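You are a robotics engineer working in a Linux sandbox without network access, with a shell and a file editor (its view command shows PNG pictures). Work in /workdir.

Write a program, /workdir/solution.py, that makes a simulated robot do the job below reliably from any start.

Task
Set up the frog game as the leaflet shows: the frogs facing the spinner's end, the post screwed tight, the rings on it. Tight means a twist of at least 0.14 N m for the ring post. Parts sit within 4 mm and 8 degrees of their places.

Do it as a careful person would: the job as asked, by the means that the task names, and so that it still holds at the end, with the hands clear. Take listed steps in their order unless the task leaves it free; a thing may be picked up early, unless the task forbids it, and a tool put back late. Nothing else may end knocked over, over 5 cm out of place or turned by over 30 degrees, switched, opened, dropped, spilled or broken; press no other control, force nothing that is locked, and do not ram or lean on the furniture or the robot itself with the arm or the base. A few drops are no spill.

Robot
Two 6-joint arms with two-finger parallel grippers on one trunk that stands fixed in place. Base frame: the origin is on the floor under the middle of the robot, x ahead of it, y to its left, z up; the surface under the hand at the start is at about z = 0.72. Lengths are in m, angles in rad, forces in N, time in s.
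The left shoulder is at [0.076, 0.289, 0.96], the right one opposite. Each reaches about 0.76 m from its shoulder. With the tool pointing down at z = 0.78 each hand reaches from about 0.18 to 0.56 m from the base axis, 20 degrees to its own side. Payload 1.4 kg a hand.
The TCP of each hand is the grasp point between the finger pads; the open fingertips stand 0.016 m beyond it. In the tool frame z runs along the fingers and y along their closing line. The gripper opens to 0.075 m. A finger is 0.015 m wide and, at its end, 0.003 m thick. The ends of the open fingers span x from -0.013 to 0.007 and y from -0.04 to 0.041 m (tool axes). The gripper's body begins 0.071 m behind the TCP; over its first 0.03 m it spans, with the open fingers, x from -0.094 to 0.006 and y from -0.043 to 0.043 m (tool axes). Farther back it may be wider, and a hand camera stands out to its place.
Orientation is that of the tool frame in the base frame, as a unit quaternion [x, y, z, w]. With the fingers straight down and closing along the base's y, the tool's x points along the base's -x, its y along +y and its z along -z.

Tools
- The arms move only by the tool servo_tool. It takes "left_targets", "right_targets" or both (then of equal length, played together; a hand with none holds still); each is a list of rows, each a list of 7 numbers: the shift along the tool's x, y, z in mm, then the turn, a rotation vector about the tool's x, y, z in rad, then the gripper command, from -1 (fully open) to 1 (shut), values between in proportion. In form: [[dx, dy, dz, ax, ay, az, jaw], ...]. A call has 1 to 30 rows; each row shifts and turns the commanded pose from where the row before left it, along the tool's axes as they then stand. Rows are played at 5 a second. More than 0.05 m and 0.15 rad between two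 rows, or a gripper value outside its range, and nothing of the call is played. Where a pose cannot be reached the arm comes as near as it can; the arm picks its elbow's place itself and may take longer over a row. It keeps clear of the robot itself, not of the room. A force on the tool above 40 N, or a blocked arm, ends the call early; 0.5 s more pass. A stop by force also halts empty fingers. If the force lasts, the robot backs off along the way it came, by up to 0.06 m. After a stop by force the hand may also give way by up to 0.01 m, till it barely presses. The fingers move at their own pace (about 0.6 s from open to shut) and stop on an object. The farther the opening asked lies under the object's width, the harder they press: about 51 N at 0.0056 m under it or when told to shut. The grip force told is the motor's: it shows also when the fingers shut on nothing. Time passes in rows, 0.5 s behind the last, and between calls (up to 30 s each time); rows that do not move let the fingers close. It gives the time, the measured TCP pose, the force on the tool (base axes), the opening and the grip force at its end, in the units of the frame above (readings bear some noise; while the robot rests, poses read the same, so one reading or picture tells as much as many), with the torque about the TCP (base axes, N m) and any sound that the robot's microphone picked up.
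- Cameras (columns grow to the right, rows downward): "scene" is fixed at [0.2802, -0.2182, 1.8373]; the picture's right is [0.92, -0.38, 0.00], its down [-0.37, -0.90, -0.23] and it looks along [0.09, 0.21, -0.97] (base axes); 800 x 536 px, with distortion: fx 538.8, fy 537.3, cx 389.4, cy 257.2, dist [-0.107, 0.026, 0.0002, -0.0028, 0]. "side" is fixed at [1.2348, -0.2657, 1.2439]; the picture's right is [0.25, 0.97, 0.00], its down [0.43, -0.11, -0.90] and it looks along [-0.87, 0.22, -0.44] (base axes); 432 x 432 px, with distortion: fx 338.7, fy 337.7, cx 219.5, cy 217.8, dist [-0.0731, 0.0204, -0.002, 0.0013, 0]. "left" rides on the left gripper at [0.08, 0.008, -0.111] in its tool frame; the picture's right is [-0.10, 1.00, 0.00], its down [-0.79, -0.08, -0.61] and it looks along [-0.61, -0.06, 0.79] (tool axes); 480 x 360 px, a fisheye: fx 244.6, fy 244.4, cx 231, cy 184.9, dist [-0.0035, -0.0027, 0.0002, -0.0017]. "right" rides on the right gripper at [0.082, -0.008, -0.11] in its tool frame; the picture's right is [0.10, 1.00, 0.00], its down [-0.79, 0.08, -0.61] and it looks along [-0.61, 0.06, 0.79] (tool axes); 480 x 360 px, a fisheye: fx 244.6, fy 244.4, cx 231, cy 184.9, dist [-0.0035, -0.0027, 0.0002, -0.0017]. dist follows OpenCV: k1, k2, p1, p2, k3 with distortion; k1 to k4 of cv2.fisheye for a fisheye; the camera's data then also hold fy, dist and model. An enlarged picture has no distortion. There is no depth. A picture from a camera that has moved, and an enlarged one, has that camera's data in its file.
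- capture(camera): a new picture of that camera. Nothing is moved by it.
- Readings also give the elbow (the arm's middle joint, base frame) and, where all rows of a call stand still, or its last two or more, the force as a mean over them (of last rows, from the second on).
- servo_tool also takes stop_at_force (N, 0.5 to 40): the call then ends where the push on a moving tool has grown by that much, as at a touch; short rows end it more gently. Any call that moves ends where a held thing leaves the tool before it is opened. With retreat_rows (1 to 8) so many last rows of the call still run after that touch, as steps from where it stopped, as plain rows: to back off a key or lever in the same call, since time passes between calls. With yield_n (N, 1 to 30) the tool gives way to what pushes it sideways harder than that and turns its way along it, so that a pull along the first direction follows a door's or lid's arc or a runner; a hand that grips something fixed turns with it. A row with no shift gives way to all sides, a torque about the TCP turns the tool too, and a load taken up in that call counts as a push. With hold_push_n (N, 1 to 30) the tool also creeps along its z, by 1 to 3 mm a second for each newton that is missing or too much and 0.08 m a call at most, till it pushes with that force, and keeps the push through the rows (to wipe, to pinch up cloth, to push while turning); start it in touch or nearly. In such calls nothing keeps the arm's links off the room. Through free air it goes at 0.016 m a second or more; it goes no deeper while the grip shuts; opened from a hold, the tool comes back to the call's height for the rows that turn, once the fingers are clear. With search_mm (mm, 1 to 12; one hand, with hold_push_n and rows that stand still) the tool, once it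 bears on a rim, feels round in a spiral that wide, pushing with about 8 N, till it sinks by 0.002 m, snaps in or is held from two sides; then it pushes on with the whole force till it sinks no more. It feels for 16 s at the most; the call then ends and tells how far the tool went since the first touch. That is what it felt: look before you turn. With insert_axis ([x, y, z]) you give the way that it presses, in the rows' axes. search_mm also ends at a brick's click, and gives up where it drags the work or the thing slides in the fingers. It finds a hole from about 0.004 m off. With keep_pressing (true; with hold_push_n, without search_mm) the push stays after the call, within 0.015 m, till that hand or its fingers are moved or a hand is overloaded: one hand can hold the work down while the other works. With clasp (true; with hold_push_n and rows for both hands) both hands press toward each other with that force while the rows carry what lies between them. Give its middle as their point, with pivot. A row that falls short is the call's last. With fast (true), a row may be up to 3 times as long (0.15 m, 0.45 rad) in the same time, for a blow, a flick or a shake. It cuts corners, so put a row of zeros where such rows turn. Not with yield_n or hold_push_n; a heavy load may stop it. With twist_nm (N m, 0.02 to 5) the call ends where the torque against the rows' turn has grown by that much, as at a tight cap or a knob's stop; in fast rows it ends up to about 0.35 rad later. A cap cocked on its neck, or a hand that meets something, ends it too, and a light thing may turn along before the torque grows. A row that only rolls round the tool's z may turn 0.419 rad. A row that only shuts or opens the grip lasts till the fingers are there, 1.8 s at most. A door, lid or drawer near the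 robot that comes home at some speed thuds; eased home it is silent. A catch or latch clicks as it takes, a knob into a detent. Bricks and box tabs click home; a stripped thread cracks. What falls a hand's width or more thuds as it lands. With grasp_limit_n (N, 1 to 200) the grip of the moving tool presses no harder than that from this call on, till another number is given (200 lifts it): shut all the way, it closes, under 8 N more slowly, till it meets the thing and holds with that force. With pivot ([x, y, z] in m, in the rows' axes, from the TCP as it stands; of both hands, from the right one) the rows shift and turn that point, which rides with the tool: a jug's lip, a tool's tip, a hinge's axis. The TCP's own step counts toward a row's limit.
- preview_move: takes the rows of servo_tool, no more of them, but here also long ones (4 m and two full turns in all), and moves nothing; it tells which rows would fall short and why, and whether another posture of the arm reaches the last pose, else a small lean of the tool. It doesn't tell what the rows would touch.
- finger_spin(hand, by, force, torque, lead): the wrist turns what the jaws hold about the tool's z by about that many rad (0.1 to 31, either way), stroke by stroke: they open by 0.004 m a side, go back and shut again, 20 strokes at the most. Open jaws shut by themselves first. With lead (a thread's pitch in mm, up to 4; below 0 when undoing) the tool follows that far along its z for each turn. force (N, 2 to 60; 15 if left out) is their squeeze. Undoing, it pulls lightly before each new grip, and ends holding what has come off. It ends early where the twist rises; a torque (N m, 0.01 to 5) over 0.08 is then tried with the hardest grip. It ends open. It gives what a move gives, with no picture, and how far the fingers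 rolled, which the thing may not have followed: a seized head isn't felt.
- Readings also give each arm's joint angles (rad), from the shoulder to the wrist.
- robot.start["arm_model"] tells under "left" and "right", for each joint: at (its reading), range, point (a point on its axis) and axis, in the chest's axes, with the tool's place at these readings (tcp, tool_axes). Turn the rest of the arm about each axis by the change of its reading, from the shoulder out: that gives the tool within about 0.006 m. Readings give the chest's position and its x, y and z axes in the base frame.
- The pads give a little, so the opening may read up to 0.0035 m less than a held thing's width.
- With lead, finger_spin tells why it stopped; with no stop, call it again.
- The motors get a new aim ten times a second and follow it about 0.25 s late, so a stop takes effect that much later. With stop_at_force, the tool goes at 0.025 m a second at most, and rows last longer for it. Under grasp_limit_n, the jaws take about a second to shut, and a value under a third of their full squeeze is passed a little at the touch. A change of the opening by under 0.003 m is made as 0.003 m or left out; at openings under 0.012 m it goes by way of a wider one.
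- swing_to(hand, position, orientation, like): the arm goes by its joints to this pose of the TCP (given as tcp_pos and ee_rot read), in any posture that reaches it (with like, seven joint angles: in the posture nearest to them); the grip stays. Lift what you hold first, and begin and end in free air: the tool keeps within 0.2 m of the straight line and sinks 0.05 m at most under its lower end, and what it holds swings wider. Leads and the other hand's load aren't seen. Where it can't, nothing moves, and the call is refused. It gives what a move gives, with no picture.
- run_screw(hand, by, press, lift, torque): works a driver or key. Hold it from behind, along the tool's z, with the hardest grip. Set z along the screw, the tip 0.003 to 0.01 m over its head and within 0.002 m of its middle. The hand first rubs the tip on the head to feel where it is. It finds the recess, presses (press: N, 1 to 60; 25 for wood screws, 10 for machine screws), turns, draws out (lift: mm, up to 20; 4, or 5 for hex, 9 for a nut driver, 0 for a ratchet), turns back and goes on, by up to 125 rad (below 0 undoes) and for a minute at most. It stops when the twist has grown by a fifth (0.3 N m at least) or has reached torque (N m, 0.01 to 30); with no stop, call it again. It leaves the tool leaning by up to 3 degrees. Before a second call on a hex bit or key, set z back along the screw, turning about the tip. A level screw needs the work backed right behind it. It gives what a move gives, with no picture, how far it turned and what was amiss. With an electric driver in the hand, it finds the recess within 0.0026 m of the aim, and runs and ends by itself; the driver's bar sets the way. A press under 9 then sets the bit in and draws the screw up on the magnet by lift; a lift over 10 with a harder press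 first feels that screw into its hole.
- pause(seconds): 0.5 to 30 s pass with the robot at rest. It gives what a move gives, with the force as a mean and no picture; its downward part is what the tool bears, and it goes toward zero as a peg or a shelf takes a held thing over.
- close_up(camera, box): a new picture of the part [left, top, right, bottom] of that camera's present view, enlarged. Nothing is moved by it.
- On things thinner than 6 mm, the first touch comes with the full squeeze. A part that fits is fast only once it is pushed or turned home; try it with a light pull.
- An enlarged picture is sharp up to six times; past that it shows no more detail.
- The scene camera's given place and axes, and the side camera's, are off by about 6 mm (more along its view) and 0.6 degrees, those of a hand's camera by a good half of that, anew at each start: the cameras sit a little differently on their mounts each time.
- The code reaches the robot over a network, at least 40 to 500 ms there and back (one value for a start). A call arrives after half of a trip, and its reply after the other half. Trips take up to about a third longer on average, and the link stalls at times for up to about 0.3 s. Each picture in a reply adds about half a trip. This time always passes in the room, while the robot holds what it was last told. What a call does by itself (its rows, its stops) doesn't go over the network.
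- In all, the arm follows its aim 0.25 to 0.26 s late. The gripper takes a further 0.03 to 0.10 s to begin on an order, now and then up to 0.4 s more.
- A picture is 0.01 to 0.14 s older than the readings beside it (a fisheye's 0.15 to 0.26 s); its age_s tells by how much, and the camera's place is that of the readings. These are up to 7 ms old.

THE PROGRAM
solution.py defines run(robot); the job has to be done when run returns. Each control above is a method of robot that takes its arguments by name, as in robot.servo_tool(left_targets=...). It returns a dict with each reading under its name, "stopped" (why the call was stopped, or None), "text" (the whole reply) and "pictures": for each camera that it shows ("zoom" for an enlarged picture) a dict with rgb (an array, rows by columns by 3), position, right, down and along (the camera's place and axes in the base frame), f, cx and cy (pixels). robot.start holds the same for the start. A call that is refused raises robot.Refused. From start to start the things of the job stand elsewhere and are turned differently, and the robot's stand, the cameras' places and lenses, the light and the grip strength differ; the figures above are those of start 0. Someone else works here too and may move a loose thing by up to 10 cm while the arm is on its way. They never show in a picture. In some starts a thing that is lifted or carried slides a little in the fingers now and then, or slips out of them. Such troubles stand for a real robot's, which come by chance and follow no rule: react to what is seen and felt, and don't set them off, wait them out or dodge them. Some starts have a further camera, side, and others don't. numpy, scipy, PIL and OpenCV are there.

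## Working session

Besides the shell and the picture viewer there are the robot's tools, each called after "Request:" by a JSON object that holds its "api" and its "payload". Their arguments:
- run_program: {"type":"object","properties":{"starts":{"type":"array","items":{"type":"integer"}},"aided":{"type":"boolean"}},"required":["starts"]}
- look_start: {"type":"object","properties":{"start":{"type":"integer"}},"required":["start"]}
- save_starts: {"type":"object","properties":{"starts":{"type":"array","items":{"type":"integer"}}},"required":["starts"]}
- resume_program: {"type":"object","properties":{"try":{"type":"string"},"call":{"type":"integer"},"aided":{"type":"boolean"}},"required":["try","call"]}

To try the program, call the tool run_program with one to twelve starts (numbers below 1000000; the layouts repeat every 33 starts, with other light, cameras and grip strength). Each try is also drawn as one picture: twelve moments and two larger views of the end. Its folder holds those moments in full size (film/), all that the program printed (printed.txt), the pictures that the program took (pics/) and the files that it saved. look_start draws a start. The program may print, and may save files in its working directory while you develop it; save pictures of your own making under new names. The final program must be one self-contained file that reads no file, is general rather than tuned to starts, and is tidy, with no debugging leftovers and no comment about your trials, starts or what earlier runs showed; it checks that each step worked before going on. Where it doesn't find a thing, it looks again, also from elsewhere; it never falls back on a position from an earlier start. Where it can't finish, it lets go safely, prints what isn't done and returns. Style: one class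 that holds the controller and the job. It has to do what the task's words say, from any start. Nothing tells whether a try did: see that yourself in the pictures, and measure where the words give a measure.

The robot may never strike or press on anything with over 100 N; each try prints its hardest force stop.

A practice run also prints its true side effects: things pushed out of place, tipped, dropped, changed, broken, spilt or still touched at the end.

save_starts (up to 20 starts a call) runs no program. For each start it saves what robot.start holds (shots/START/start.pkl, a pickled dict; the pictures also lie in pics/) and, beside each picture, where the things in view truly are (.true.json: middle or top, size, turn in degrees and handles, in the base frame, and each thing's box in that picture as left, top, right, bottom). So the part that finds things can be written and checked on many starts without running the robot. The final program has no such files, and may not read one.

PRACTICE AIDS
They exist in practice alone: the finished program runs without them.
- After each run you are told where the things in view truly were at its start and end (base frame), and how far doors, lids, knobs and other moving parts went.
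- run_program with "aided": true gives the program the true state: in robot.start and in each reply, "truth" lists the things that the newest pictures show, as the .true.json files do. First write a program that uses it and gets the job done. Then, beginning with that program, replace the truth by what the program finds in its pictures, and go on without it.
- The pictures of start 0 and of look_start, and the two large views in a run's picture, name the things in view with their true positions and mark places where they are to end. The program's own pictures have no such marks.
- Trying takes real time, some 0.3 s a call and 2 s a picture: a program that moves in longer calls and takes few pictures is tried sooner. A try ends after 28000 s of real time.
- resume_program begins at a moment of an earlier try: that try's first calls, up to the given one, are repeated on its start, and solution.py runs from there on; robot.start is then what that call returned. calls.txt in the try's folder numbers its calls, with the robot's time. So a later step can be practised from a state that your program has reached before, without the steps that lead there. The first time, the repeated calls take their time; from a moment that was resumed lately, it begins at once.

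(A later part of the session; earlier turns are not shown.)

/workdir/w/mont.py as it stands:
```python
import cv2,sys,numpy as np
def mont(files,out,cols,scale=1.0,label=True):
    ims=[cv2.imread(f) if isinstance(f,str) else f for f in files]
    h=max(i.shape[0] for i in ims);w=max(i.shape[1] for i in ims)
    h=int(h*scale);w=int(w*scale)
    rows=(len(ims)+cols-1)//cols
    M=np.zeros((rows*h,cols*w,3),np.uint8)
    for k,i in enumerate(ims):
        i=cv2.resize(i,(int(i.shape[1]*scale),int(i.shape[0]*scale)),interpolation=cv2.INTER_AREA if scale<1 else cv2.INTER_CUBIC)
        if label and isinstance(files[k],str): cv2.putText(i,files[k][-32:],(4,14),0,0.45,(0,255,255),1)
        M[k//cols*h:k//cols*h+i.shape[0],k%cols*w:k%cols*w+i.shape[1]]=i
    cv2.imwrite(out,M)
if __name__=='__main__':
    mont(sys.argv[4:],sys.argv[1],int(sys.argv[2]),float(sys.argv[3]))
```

```bash
cd /workdir && grep -v "held div\|at grip" runs/025_start0/trace.txt | cut -c1-170
```

```text
resumed /workdir/runs/023_start0/ck_0035_0_79.30.pkl
[35 79s] plan divider hand=right cost=1.33 rest=False tilt=18.0
[37 88s] locate divider sup=0.91 n=184 sh=1.00 off=[ 0.16 -1.48 -2.62 -0.28  0.29 -0.07]
[40 92s] shut width=5.0 miss=[-0.49  0.09 -0.07  0.14 -0.04  0.14]
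[43 97s] locate tray sup=0.90 n=534 sh=0.58 off=[-0.88  0.53  0.12  0.23  0.09 -0.1 ]
[45 101s] over     low=[-3.79 -2.14 30.75] high=[-3.7  -4.24 35.91] rot=[19.94 -1.5   0.94] sides=[-1 -1]
[46 102s] landed   low=[-3.22 -2.52 26.55] high=[-3.14 -4.63 31.45] rot=[20.22 -1.41  0.93] sides=[-1 -1]
[47 104s] corner   low=[ 3.14 -1.34 22.23] high=[ 3.23 -4.63 26.99] rot=[20.42 -1.3   1.29] sides=[-1 -1]
[48 106s] level    low=[ 2.93 -1.05 22.5 ] high=[ 2.94 -3.15 21.54] rot=[20.68  0.42  0.6 ] sides=[-1 -1]
[49 108s] edge     low=[ 0.9   0.8  21.76] high=[ 0.9   0.27 21.04] rot=[20.33  0.26  0.13] sides=[-1 -1]
[50 110s] upright  low=[ 1.73  2.25 18.95] high=[ 1.74  1.99 17.11] rot=[-0.01  0.58  0.08] sides=[-1 -1]
[51 112s] home     low=[ 0.79  1.23 -0.42] high=[ 0.79  1.49 -1.79] rot=[ 0.22  0.43 -0.08] sides=[-1 -1]
RESULT 0 0 True
[55 119s] locate tray sup=0.90 n=562 sh=0.60 off=[ 0.68  0.43 -0.3   0.15  0.13 -0.14]
[56 121s] over     low=[-3.35 -1.03 31.29] high=[-3.25 -3.75 36.61] rot=[20.    1.51 -1.14] sides=[ 1 -1]
[57 123s] landed   low=[-4.37 -1.89 23.77] high=[-4.29 -3.52 28.64] rot=[20.03  1.43 -0.77] sides=[ 1 -1]
[58 125s] corner   low=[ 2.15  0.44 22.14] high=[ 2.22 -0.79 27.22] rot=[20.2   1.52 -0.67] sides=[ 1 -1]
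[59 127s] level    low=[ 1.94  0.21 25.32] high=[ 1.95 -1.28 25.46] rot=[20.56 -0.04 -0.47] sides=[ 1 -1]
[60 129s] edge     low=[ 0.35 -0.19 23.8 ] high=[ 0.35 -0.99 24.57] rot=[20.52  0.19 -0.29] sides=[ 1 -1]
[61 131s] upright  low=[-1.75  0.55 15.95] high=[-1.74  1.45 17.83] rot=[0.02 0.59 0.28] sides=[ 1 -1]
[62 132s] home     low=[-1.62 -0.66 -2.37] high=[-1.61 -0.2  -0.89] rot=[0.17 0.46 0.14] sides=[ 1 -1]
RESULT 0 1 True
[66 138s] locate tray sup=0.88 n=540 sh=0.58 off=[ 0.1   0.27 -0.14  0.18  0.12 -0.06]
[67 141s] over     low=[-3.28 -2.32 31.09] high=[-3.21 -4.56 35.88] rot=[19.98 -1.37  0.96] sides=[-1 -1]
[68 142s] landed   low=[-2.23 -0.3  23.9 ] high=[-2.18 -2.19 27.86] rot=[19.67 -1.13  0.8 ] sides=[-1 -1]
[69 144s] corner   low=[ 4.04 -2.01 22.46] high=[ 4.13 -5.5  26.88] rot=[20.42 -1.18  1.34] sides=[-1 -1]
[70 146s] level    low=[ 3.95 -1.71 22.43] high=[ 3.97 -4.11 21.06] rot=[20.79  0.56  0.67] sides=[-1 -1]
[71 148s] edge     low=[ 2.01  0.16 21.88] high=[ 2.02 -0.97 20.19] rot=[20.32  0.59  0.26] sides=[-1 -1]
[72 150s] upright  low=[ 2.99  1.61 18.62] high=[ 3.01  0.83 16.45] rot=[0.13 0.69 0.24] sides=[-1 -1]
[73 152s] home     low=[1.88 0.32 0.28] high=[ 1.89 -0.11 -1.5 ] rot=[0.32 0.56 0.13] sides=[-1 -1]
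RESULT 0 2 True
[77 157s] locate tray sup=0.90 n=583 sh=0.62 off=[-0.25 -0.07 -0.22  0.19  0.2   0.04]
[78 159s] over     low=[-3.28 -3.39 31.86] high=[-3.19 -5.02 37.31] rot=[20.02  1.61 -0.81] sides=[ 1 -1]
[79 161s] landed   low=[-2.47 -4.   26.26] high=[-2.4  -5.84 30.94] rot=[20.13  1.36 -0.83] sides=[ 1 -1]
[80 163s] corner   low=[ 2.21  1.33 23.18] high=[ 2.29 -0.48 28.23] rot=[19.69  1.48 -0.84] sides=[ 1 -1]
[81 165s] level    low=[ 2.01 -0.19 24.53] high=[ 2.02 -1.76 25.15] rot=[20.27  0.11 -0.53] sides=[ 1 -1]
[82 166s] edge     low=[-0.08 -1.58 23.06] high=[-0.08 -2.03 24.4 ] rot=[20.37  0.39 -0.21] sides=[ 1 -1]
[83 168s] upright  low=[-1.49  0.69 16.77] high=[-1.49  1.42 18.33] rot=[0.03 0.49 0.23] sides=[ 1 -1]
[84 170s] home     low=[-2.23 -0.01 -1.3 ] high=[-2.22  0.02 -0.05] rot=[-0.18  0.4   0.01] sides=[ 1 -1]
RESULT 0 3 True
== checkpoint 1 call 86 cpu 12
[86 173s] plan divider hand=right cost=1.24 rest=False tilt=18.0
[88 176s] locate divider sup=0.93 n=184 sh=1.00 off=[ 1.13 -0.97 -2.4  -0.02  0.05 -0.12]
[91 181s] shut width=5.0 miss=[-0.7  -0.3  -0.2  -0.04 -0.13  0.1 ]
[94 185s] locate tray sup=0.86 n=546 sh=0.61 off=[-0.   -0.41 -0.34  0.19  0.05  0.08]
[95 188s] over     low=[-2.84 -1.71 30.18] high=[-2.76 -4.04 34.96] rot=[19.76 -1.36  0.99] sides=[-1 -1]
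[96 189s] landed   low=[-1.79 -1.82 26.35] high=[-1.74 -3.78 29.95] rot=[20.14 -1.01  0.81] sides=[-1 -1]
[97 191s] corner   low=[ 3.87 -0.95 22.32] high=[ 3.94 -3.79 26.42] rot=[20.46 -1.12  1.12] sides=[-1 -1]
[98 193s] level    low=[ 3.87 -0.63 23.65] high=[ 3.89 -3.39 23.28] rot=[20.39  0.27  0.84] sides=[-1 -1]
[99 195s] edge     low=[ 2.15  1.02 23.04] high=[ 2.16  0.18 21.6 ] rot=[20.    0.49  0.18] sides=[-1 -1]
[100 197s] upright  low=[ 2.92  1.82 19.13] high=[ 2.93  1.29 17.2 ] rot=[0.01 0.61 0.17] sides=[-1 -1]
[101 198s] home     low=[2.74 0.67 0.61] high=[ 2.75  0.37 -1.14] rot=[0.05 0.55 0.09] sides=[-1 -1]
RESULT 1 0 True
== checkpoint 2 call 103 cpu 13
[103 202s] plan leg hand=left cost=1.6 rest=False tilt=18.0
[106 214s] locate leg sup=0.97 n=148 sh=0.77 off=[-1.65 -0.68 -2.81  0.17  0.52  0.26]
[109 218s] shut width=17.3 miss=[-0.2  -0.33  0.27  0.06  0.1  -0.12]
[112 224s] held leg sup=0.86 n=145 sh=0.77 off=[ 1.13 -0.31 -0.47 -0.13 -0.06  0.03] slid=False
[112 224s] locate tray sup=0.81 n=145 sh=0.16 off=[-1.63  9.5  -8.62  0.46  0.17  0.65]
[114 226s] held leg sup=0.87 n=145 sh=0.77 off=[ 1.14 -0.23 -0.53 -0.02  0.07  0.07] slid=False
[114 226s] locate tray sup=0.78 n=132 sh=0.14 off=[-0.2  -3.38 -4.4   0.11  0.06 -0.12]
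[115 228s] over     low=[-3.33 -2.95 30.81] high=[-3.12 -2.91 33.58] rot=[-7.99 -8.86 -0.49] sides=[-1  1]
[116 230s] landed   low=[-3.13 -3.25 28.71] high=[-2.92 -3.25 31.47] rot=[-8.11 -8.81 -0.63] sides=[-1  1]
[117 232s] corner   low=[ 2.07 -3.82 26.93] high=[ 2.29 -3.94 29.76] rot=[-8.69 -9.   -1.09] sides=[-1  1]
[118 234s] level    low=[ 7.34 -0.49 20.08] high=[ 7.34 -0.56 19.86] rot=[-8.28  0.73 -0.14] sides=[-1  1]
[119 235s] edge     low=[ 4.94  0.48 20.43] high=[ 4.94  0.38 20.1 ] rot=[-7.69  1.07 -0.23] sides=[-1  1]
[120 237s] upright  low=[ 5.21  1.19 12.71] high=[ 5.22  1.13 12.33] rot=[ 0.36  1.23 -0.17] sides=[-1  1]
[121 239s] home     low=[4.92 0.28 2.65] high=[4.92 0.2  2.34] rot=[ 0.25  0.99 -0.24] sides=[-1  1]
RESULT 2 0 True
[125 246s] held leg sup=0.88 n=145 sh=0.77 off=[ 1.71 -0.12 -0.65  0.07 -0.23 -0.04] slid=False
[125 246s] locate tray sup=0.90 n=139 sh=0.15 off=[-0.1  -5.65  0.01 -0.36  0.33 -0.3 ]
[127 248s] held leg sup=0.86 n=145 sh=0.77 off=[ 1.66 -0.22 -0.79  0.02 -0.06 -0.19] slid=False
[127 248s] locate tray sup=0.88 n=127 sh=0.14 off=[-1.02  0.17  0.13 -0.38  0.37  0.04]
[128 250s] over     low=[-2.85 -2.1  30.53] high=[-2.63 -2.08 33.35] rot=[ 7.99 -8.99  0.58] sides=[-1 -1]
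[129 251s] landed   low=[-2.4  -3.39 24.31] high=[-2.19 -3.36 27.07] rot=[ 8.07 -8.8   0.52] sides=[-1 -1]
[130 254s] corner   low=[ 1.63  2.07 21.3 ] high=[ 1.84  2.09 24.05] rot=[ 7.65 -8.79  0.53] sides=[-1 -1]
[131 256s] level    low=[ 3.36  1.5  18.3 ] high=[ 3.36  1.52 18.16] rot=[ 8.06  0.45 -0.1 ] sides=[-1 -1]
[132 257s] edge     low=[ 0.05  2.18 19.21] high=[ 0.05  2.13 19.1 ] rot=[7.3  0.36 0.14] sides=[-1 -1]
[133 259s] upright  low=[-0.78  1.   17.63] high=[-0.78  0.92 17.59] rot=[-0.15  0.15  0.26] sides=[-1 -1]
[134 261s] home     low=[-0.3   0.03 -2.05] high=[-0.3   0.   -2.07] rot=[-0.04  0.06  0.08] sides=[-1 -1]
RESULT 2 1 True
[138 268s] held leg sup=0.88 n=150 sh=0.79 off=[ 1.89  0.14 -1.09  0.36 -0.15  0.1 ] slid=False
[138 268s] locate tray sup=0.94 n=110 sh=0.12 off=[ 0.71 -0.12  0.71 -0.37  0.4  -0.3 ]
[140 271s] over     low=[-3.09 -2.89 31.42] high=[-2.88 -2.9  34.19] rot=[-7.93  8.86  0.65] sides=[1 1]
[141 273s] landed   low=[-2.46 -2.1  23.56] high=[-2.25 -2.1  26.34] rot=[-7.92  8.88  0.62] sides=[1 1]
[142 275s] corner   low=[ 2.62  1.67 20.15] high=[ 2.85  1.7  23.  ] rot=[-7.6   9.13  0.5 ] sides=[1 1]
[143 277s] level    low=[ 1.99  1.44 19.1 ] high=[ 1.99  1.46 19.22] rot=[-7.5   0.41 -0.04] sides=[1 1]
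[144 279s] edge     low=[ 0.89  1.21 17.78] high=[ 0.89  1.28 17.87] rot=[-7.31  0.3  -0.23] sides=[1 1]
[145 280s] upright  low=[ 0.24  2.39 16.44] high=[ 0.24  2.38 16.6 ] rot=[0.12 0.51 0.02] sides=[1 1]
[146 282s] home     low=[-0.09  0.58 -2.75] high=[-0.09  0.57 -2.6 ] rot=[0.08 0.46 0.02] sides=[1 1]
RESULT 2 2 True
[150 290s] held leg sup=0.86 n=147 sh=0.78 off=[ 1.88  0.06 -1.1   0.28  0.47  0.12] slid=False
[150 290s] locate tray sup=0.71 n=171 sh=0.17 off=[ 0.84  6.2  -6.35  0.22  0.24  0.39]
[152 292s] held leg sup=0.85 n=151 sh=0.80 off=[ 1.32  0.28 -0.37  0.45 -0.36  0.09] slid=False
[152 292s] locate tray sup=0.70 n=134 sh=0.14 off=[ 0.85  1.18 -7.2   0.33  0.19  0.14]
[157 298s] over     low=[-4.85 -2.17 32.35] high=[-4.62 -2.14 35.24] rot=[-8.04 -9.21 -0.55] sides=[-1  1]
[158 300s] landed   low=[-5.47 -2.09 31.57] high=[-5.23 -2.04 34.5 ] rot=[-8.19 -9.38 -0.51] sides=[-1  1]
[159 302s] corner   low=[ 1.63 -3.24 29.28] high=[ 1.86 -3.34 32.16] rot=[-8.57 -9.17 -1.03] sides=[-1  1]
[160 304s] level    low=[ 2.23 -1.37 30.72] high=[ 2.23 -1.52 30.76] rot=[-9.1  -0.07 -0.48] sides=[-1  1]
[161 306s] edge     low=[ 0.76 -0.32 31.36] high=[ 0.76 -0.37 31.26] rot=[-8.44  0.33 -0.14] sides=[-1  1]
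[162 308s] upright  low=[ 0.58 -0.78 32.07] high=[ 0.58 -0.92 32.15] rot=[-0.1  -0.26 -0.42] sides=[-1  1]
RESULT 2 3 False
[166 314s] held leg sup=0.89 n=151 sh=0.80 off=[ 1.28  0.1  -0.08  0.3  -0.68  0.06] slid=False
[166 314s] locate tray sup=0.82 n=139 sh=0.15 off=[-2.51 -2.47 -5.    0.12  0.59  0.05]
[167 317s] over     low=[-2.62 -2.42 29.91] high=[-2.42 -2.43 32.62] rot=[ 8.11 -8.64  0.64] sides=[-1 -1]
[168 318s] landed   low=[-3.13 -3.07 28.8 ] high=[-2.92 -2.99 31.53] rot=[ 8.14 -8.74  0.36] sides=[-1 -1]
[169 321s] corner   low=[ 6.07  1.63 22.09] high=[ 6.26  1.78 24.71] rot=[ 8.06 -8.39  0.11] sides=[-1 -1]
[170 322s] level    low=[ 6.46 -0.86 21.24] high=[ 6.46 -0.73 20.98] rot=[ 8.2   0.8  -0.49] sides=[-1 -1]
[171 324s] edge     low=[ 4.28  1.97 22.42] high=[ 4.28  2.11 22.2 ] rot=[ 7.35  0.67 -0.49] sides=[-1 -1]
[172 326s] upright  low=[ 4.52  1.06 12.5 ] high=[ 4.52  1.07 12.18] rot=[ 0.07  1.   -0.02] sides=[-1 -1]
[173 328s] home     low=[ 4.37 -0.29  2.38] high=[ 4.37 -0.27  2.15] rot=[-0.08  0.73 -0.06] sides=[-1 -1]
RESULT 2 4 True
== checkpoint 3 call 175 cpu 28
[175 331s] plan leg hand=right cost=2.16 rest=False tilt=34.0
[178 345s] locate leg sup=0.94 n=163 sh=0.86 off=[-5.2   0.98 -1.11  0.21 -0.28  0.49]
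[184 353s] shut width=17.3 miss=[ 0.68 -1.18  0.05  0.04  0.02  0.  ]
[187 360s] held leg sup=0.87 n=137 sh=0.74 off=[-0.31 -0.36  0.26 -0.08 -1.34 -0.13] slid=False
[187 360s] locate tray sup=0.82 n=167 sh=0.19 off=[ 4.08  3.21 -5.49  0.44 -0.09 -1.2 ]
[189 362s] held leg sup=0.87 n=137 sh=0.74 off=[ 0.17 -0.27  0.57 -0.04 -1.22 -0.1 ] slid=False
[189 362s] locate tray sup=0.88 n=143 sh=0.16 off=[ 0.13 -6.53  0.64 -0.01 -0.02  0.04]
[191 364s] held leg sup=0.87 n=136 sh=0.74 off=[ 0.08 -0.17  0.43  0.06 -1.39 -0.17] slid=False
[191 364s] locate tray sup=0.91 n=126 sh=0.14 off=[-0.92 -1.54  1.31 -0.05 -0.15  0.09]
[192 366s] over     low=[-2.81 -2.88 30.23] high=[-2.59 -2.93 33.04] rot=[-7.76  8.95  0.75] sides=[1 1]
[193 367s] landed   low=[-2.8  -1.66 23.56] high=[-2.59 -1.64 26.3 ] rot=[-7.9   8.75  0.54] sides=[1 1]
[194 370s] corner   low=[ 0.28 -1.04 20.22] high=[ 0.51 -1.11 23.11] rot=[-8.24  9.21  0.9 ] sides=[1 1]
[195 372s] level    low=[ 1.23  0.29 19.73] high=[ 1.23  0.3  19.8 ] rot=[-8.36  0.2  -0.01] sides=[1 1]
[196 373s] edge     low=[-0.28  2.37 20.27] high=[-0.28  2.43 20.24] rot=[-7.88 -0.08 -0.19] sides=[1 1]
[197 375s] upright  low=[ 0.34  0.55 20.59] high=[ 0.34  0.61 20.62] rot=[-0.17  0.11 -0.2 ] sides=[1 1]
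[198 377s] home     low=[-0.55 -0.35  1.12] high=[-0.55 -0.31  1.17] rot=[-0.07  0.15 -0.1 ] sides=[1 1]
RESULT 3 0 True
== checkpoint 4 call 200 cpu 32
[200 380s] plan leg hand=left cost=1.71 rest=False tilt=26.0
[203 393s] locate leg sup=0.97 n=130 sh=0.68 off=[-1.32 -1.49 -1.06  0.17  0.36  0.18]
[206 397s] shut width=17.3 miss=[ 0.2  -0.71  0.74 -0.11 -0.07 -0.12]
[209 403s] held leg sup=0.89 n=144 sh=0.77 off=[ 0.54  0.39 -0.88  0.5   0.06 -0.14] slid=False
[209 403s] locate tray sup=0.99 n=206 sh=0.24 off=[ 1.53 -1.24  0.77  0.12  0.02  0.54]
[210 405s] over     low=[-3.98 -2.   31.18] high=[-3.76 -1.94 33.99] rot=[ 8.07 -8.99  0.47] sides=[-1 -1]
[211 407s] landed   low=[-4.6  -2.29 25.55] high=[-4.37 -2.33 28.44] rot=[ 7.86 -9.22  0.76] sides=[-1 -1]
[212 409s] corner   low=[ 0.44  2.05 20.59] high=[ 0.65  2.04 23.36] rot=[ 7.72 -8.83  0.64] sides=[-1 -1]
[213 411s] level    low=[ 2.45  1.45 19.7 ] high=[ 2.45  1.55 19.62] rot=[ 8.37  0.22 -0.32] sides=[-1 -1]
[214 412s] edge     low=[-0.52  2.83 18.2 ] high=[-0.52  2.93 18.09] rot=[ 7.75  0.34 -0.33] sides=[-1 -1]
[215 414s] upright  low=[ 1.06  2.29 17.74] high=[ 1.06  2.36 17.61] rot=[-0.32  0.42 -0.23] sides=[-1 -1]
[216 416s] home     low=[ 0.59  1.72 -0.45] high=[ 0.59  1.81 -0.58] rot=[-0.1   0.42 -0.26] sides=[-1 -1]
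RESULT 4 0 True
[220 422s] held leg sup=0.88 n=146 sh=0.78 off=[ 0.12  0.23 -0.52  0.37 -0.46 -0.18] slid=False
[220 422s] locate tray sup=0.99 n=181 sh=0.21 off=[ 1.14 -1.03  0.5   0.    0.06 -0.1 ]
[221 424s] over     low=[-3.77 -1.33 31.42] high=[-3.54 -1.32 34.32] rot=[-7.88 -9.25 -0.6 ] sides=[-1  1]
[222 425s] landed   low=[-3.62 -2.71 26.11] high=[-3.39 -2.68 28.99] rot=[-7.82 -9.21 -0.55] sides=[-1  1]
[223 428s] corner   low=[ 3.22 -0.81 19.67] high=[ 3.42 -0.79 22.34] rot=[-8.14 -8.51 -0.55] sides=[-1  1]
[224 429s] level    low=[ 4.48 -2.62 18.2 ] high=[ 4.49 -2.72 17.98] rot=[-8.24  0.71 -0.28] sides=[-1  1]
[225 431s] edge     low=[ 3.    0.21 18.8 ] high=[ 3.    0.09 18.56] rot=[-7.55  0.76 -0.33] sides=[-1  1]
[226 433s] upright  low=[ 0.96 -0.61 16.33] high=[ 0.97 -0.68 16.24] rot=[-0.07  0.31 -0.24] sides=[-1  1]
[227 435s] home     low=[ 1.04 -1.95 -0.04] high=[ 1.04 -2.   -0.12] rot=[-0.2   0.25 -0.14] sides=[-1  1]
RESULT 4 1 True
[231 441s] held leg sup=0.86 n=145 sh=0.77 off=[ 0.37  0.29 -0.72  0.41 -0.23 -0.11] slid=False
[231 441s] locate tray sup=0.99 n=171 sh=0.21 off=[-1.87 -0.23 -0.23  0.05 -0.05  0.15]
[232 443s] over     low=[-3.82 -1.46 31.97] high=[-3.59 -1.47 34.82] rot=[ 7.78  9.1  -0.65] sides=[ 1 -1]
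[233 444s] landed   low=[-2.43 -2.85 25.71] high=[-2.22 -2.87 28.47] rot=[ 8.05  8.82 -0.68] sides=[ 1 -1]
[234 447s] corner   low=[ 1.82  0.87 21.34] high=[ 2.05  0.89 24.17] rot=[ 7.79  9.06 -0.57] sides=[ 1 -1]
[235 448s] level    low=[ 2.37 -0.27 20.46] high=[ 2.37 -0.28 20.45] rot=[ 8.1  -0.01 -0.01] sides=[ 1 -1]
[236 450s] edge     low=[ 1.98  1.56 19.09] high=[ 1.98  1.52 18.98] rot=[ 7.54 -0.37 -0.11] sides=[ 1 -1]
[237 452s] upright  low=[ 0.35  2.22 16.56] high=[ 0.35  2.14 16.63] rot=[-0.13  0.22 -0.26] sides=[ 1 -1]
[238 454s] home     low=[-0.05  0.85 -0.1 ] high=[-0.05  0.78 -0.14] rot=[-0.21 -0.12 -0.23] sides=[ 1 -1]
RESULT 4 2 True
[242 460s] held leg sup=0.89 n=147 sh=0.78 off=[ 0.79  0.14 -1.11  0.34  0.17 -0.25] slid=False
[242 460s] locate tray sup=0.99 n=168 sh=0.20 off=[ 1.7   0.14  0.03  0.02 -0.22 -0.01]
[243 462s] over     low=[-4.6  -2.95 30.45] high=[-4.36 -2.96 33.33] rot=[-8.02  9.21  0.66] sides=[1 1]
[244 464s] landed   low=[-2.78 -1.71 24.77] high=[-2.56 -1.77 27.58] rot=[-7.83  8.93  0.83] sides=[1 1]
[245 466s] corner   low=[ 0.77 -1.18 19.76] high=[ 1.   -1.08 22.68] rot=[-8.4   9.32  0.38] sides=[1 1]
[246 468s] level    low=[ 0.62 -1.14 19.56] high=[ 0.62 -1.07 19.81] rot=[-8.59  0.81 -0.17] sides=[1 1]
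[247 469s] edge     low=[-1.53 -0.07 19.2 ] high=[-1.53  0.02 19.39] rot=[-8.    0.64 -0.24] sides=[1 1]
[248 471s] upright  low=[-1.3   0.48 15.68] high=[-1.3   0.46 15.78] rot=[-0.07  0.33  0.04] sides=[1 1]
[249 473s] home     low=[-0.73 -1.61 -1.25] high=[-0.73 -1.59 -1.16] rot=[-0.19  0.28 -0.05] sides=[1 1]
RESULT 4 3 True
== checkpoint 5 call 251 cpu 38
[251 476s] plan leg hand=left cost=0.72 rest=False tilt=2.0
[253 481s] locate leg sup=0.95 n=161 sh=0.83 off=[-4.79 -0.13 -5.04 -0.38  0.76  0.2 ]
[259 489s] shut width=17.3 miss=[ 0.61  0.02  0.81 -0.15  0.    0.04]
[262 495s] held leg sup=0.97 n=172 sh=0.89 off=[ 0.29 -0.88  1.28 -0.01 -0.16 -0.07] slid=False
[262 495s] locate tray sup=0.93 n=122 sh=0.13 off=[-3.41  0.56  0.17  0.07 -0.52  0.04]
[264 498s] over     low=[-3.6  -2.16 30.37] high=[-3.38 -2.16 33.19] rot=[ 8.12  8.99 -0.62] sides=[ 1 -1]
[265 500s] landed   low=[-4.65 -3.1  23.6 ] high=[-4.41 -3.1  26.53] rot=[ 8.05  9.35 -0.64] sides=[ 1 -1]
[266 502s] corner   low=[ 4.55 -2.42 20.54] high=[ 4.75 -2.42 23.26] rot=[ 8.65  8.67 -0.65] sides=[ 1 -1]
[267 504s] level    low=[ 4.85 -0.96 20.03] high=[ 4.85 -1.   19.91] rot=[ 8.52 -0.39 -0.09] sides=[ 1 -1]
[268 506s] edge     low=[ 3.33  0.31 19.85] high=[ 3.34  0.3  19.63] rot=[ 8.04 -0.73  0.02] sides=[ 1 -1]
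[269 508s] upright  low=[ 3.76  0.67 19.11] high=[ 3.76  0.63 18.89] rot=[ 0.07 -0.7  -0.12] sides=[ 1 -1]
[270 509s] home     low=[ 2.24 -1.46 -2.22] high=[ 2.24 -1.49 -2.39] rot=[ 0.3  -0.53 -0.09] sides=[ 1 -1]
RESULT 5 0 True
[274 515s] held leg sup=0.90 n=169 sh=0.87 off=[-0.11 -0.1  -0.08 -0.29  0.35  0.02] slid=False
[274 515s] locate tray sup=0.96 n=100 sh=0.11 off=[-0.42 -1.52 -1.33 -0.33 -0.24 -0.17]
[276 518s] over     low=[-3.58 -2.54 30.93] high=[-3.36 -2.6  33.75] rot=[-8.05  9.    0.84] sides=[1 1]
[277 519s] landed   low=[-4.03 -1.95 24.27] high=[-3.81 -2.01 27.12] rot=[-7.94  9.1   0.83] sides=[1 1]
[278 522s] corner   low=[ 3.44 -0.   21.38] high=[ 3.64 -0.04 24.02] rot=[-8.18  8.43  0.7 ] sides=[1 1]
[279 524s] level    low=[ 4.   -1.54 21.91] high=[ 4.   -1.64 21.74] rot=[-8.3  -0.56  0.27] sides=[1 1]
[280 525s] edge     low=[ 0.82  2.33 22.04] high=[ 0.82  2.3  21.98] rot=[-7.39 -0.17  0.08] sides=[1 1]
[281 527s] upright  low=[ 1.01  3.2  20.52] high=[ 1.01  3.17 20.47] rot=[ 0.59 -0.18  0.1 ] sides=[1 1]
[282 529s] home     low=[ 0.38  1.86 -2.92] high=[ 0.38  1.86 -2.92] rot=[0.48 0.01 0.  ] sides=[1 1]
RESULT 5 1 True
== checkpoint 6 call 284 cpu 41
```

```bash
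cd /workdir && python3 w/mont.py /tmp/m.png 3 0.75 runs/025_start0/v0{112,125,150,166,187,262}.jpg
```

```text
(no output)
```

View /tmp/m.png

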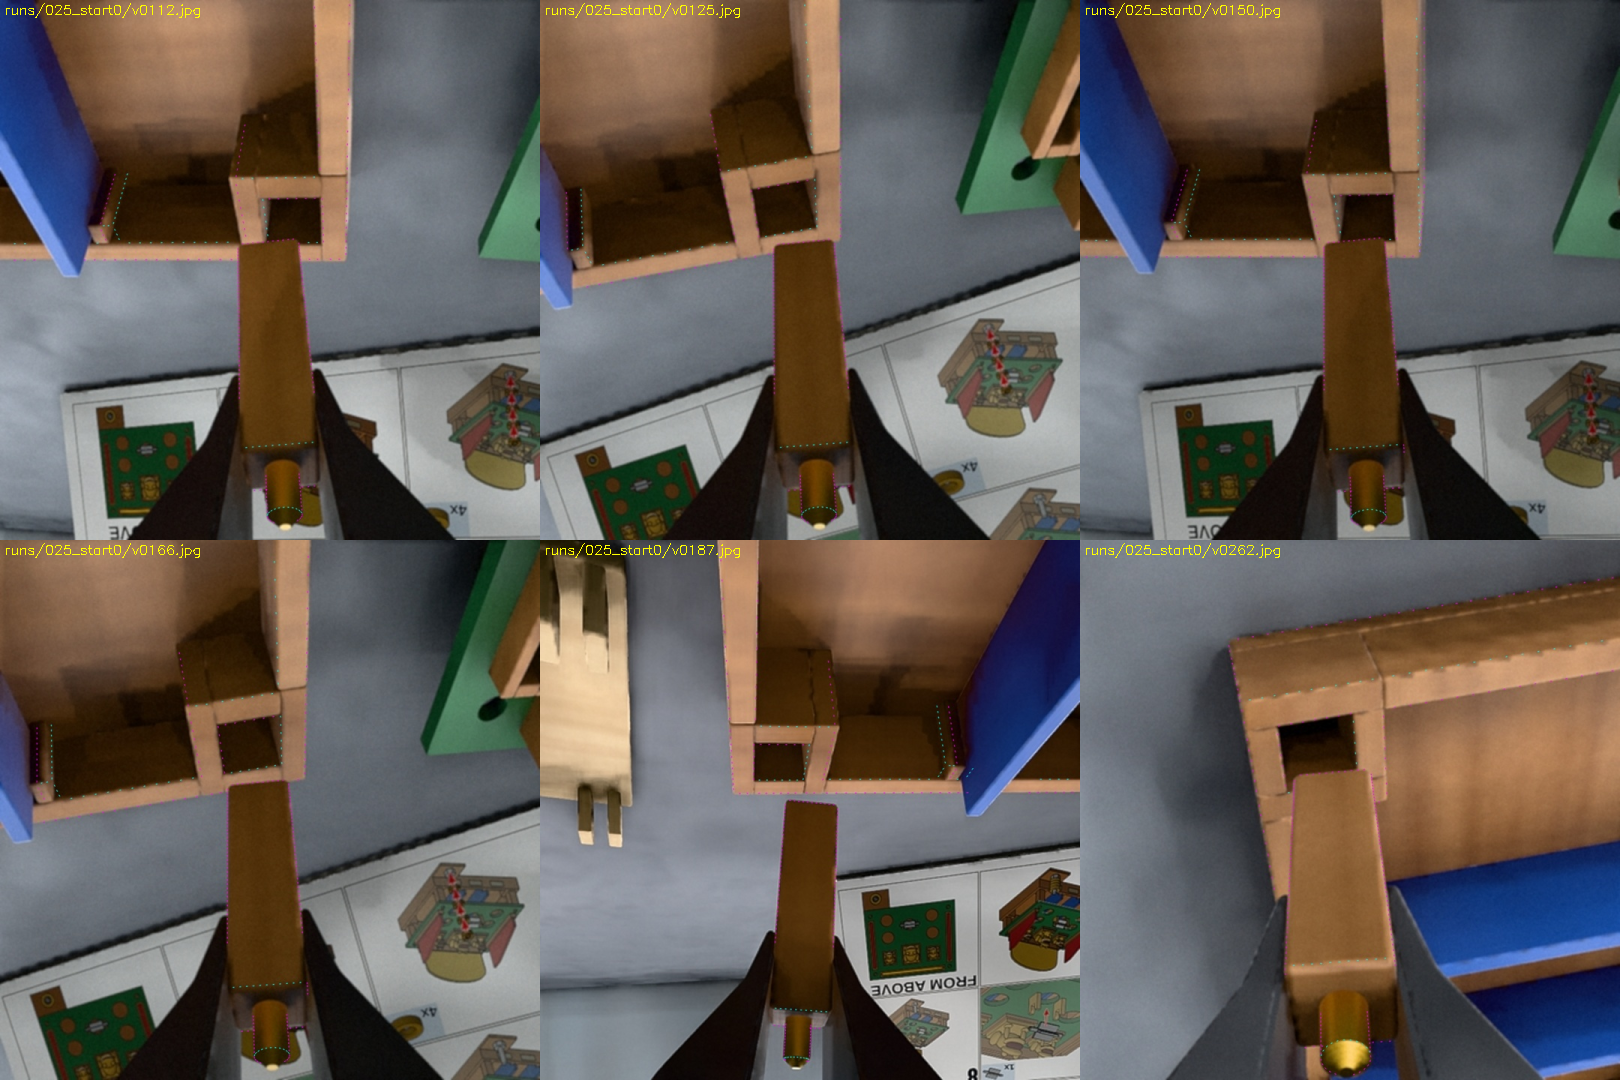

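```bash
cd /workdir && cat w/small.py; ls shots 2>/dev/null | head -30; ls w
```

```text
import sys,time;sys.path[:0]=['dev','w']
from fit import *
class R:pass
r=R();r.start=pickle.load(open('shots/0/start.pkl','rb'));g=FrogGame(r)
def go(s):
    V,things=pickle.load(open(f'runs/{"012" if s else "011"}_start{s}/scene.pkl','rb'))
    g.things=[];[g.add(n,T) for n,T in things];t0=time.time();out=[]
    g.note=lambda tag,v,m,f,at:out.append(f'{tag[5:10]} {f.support:.2f}'+(f'({f.share:.1f})' if f.share<.95 else ''))
    wanted=['ring']*4+['small frog']*2+['large frog','post','spinner']
    for d in V:g.spot(load_view(d),g.screens(None),wanted)
    print(s,round(time.time()-t0,1),' '.join(out),wanted)
for s in map(int,sys.argv[1:]):go(s)
0
1
10
11
2
3
4
5
6
7
8
9
an1.py
big.py
body.pkl
body.py
body2.py
cal.pkl
cal2.pkl
calfit.py
calhunt.py
deck.png
feas.py
fing.pkl
fing.py
fit1.py
fit2.py
fit3.py
fit4.py
fit5.py
fit6.py
fit7.py
fm.py
fr.py
fr2.py
fr3.py
frog.py
grip.py
held.py
l.txt
leaf.png
leaf.py
leg.py
m1.png
m2.png
m3.png
mont.py
o.png
o.txt
parts1.py
parts2.py
plot.py
post.py
post2.py
rect.py
small.py
stiff.py
tl.py
top.py
tray.png
tray2.py
trays.pkl
```

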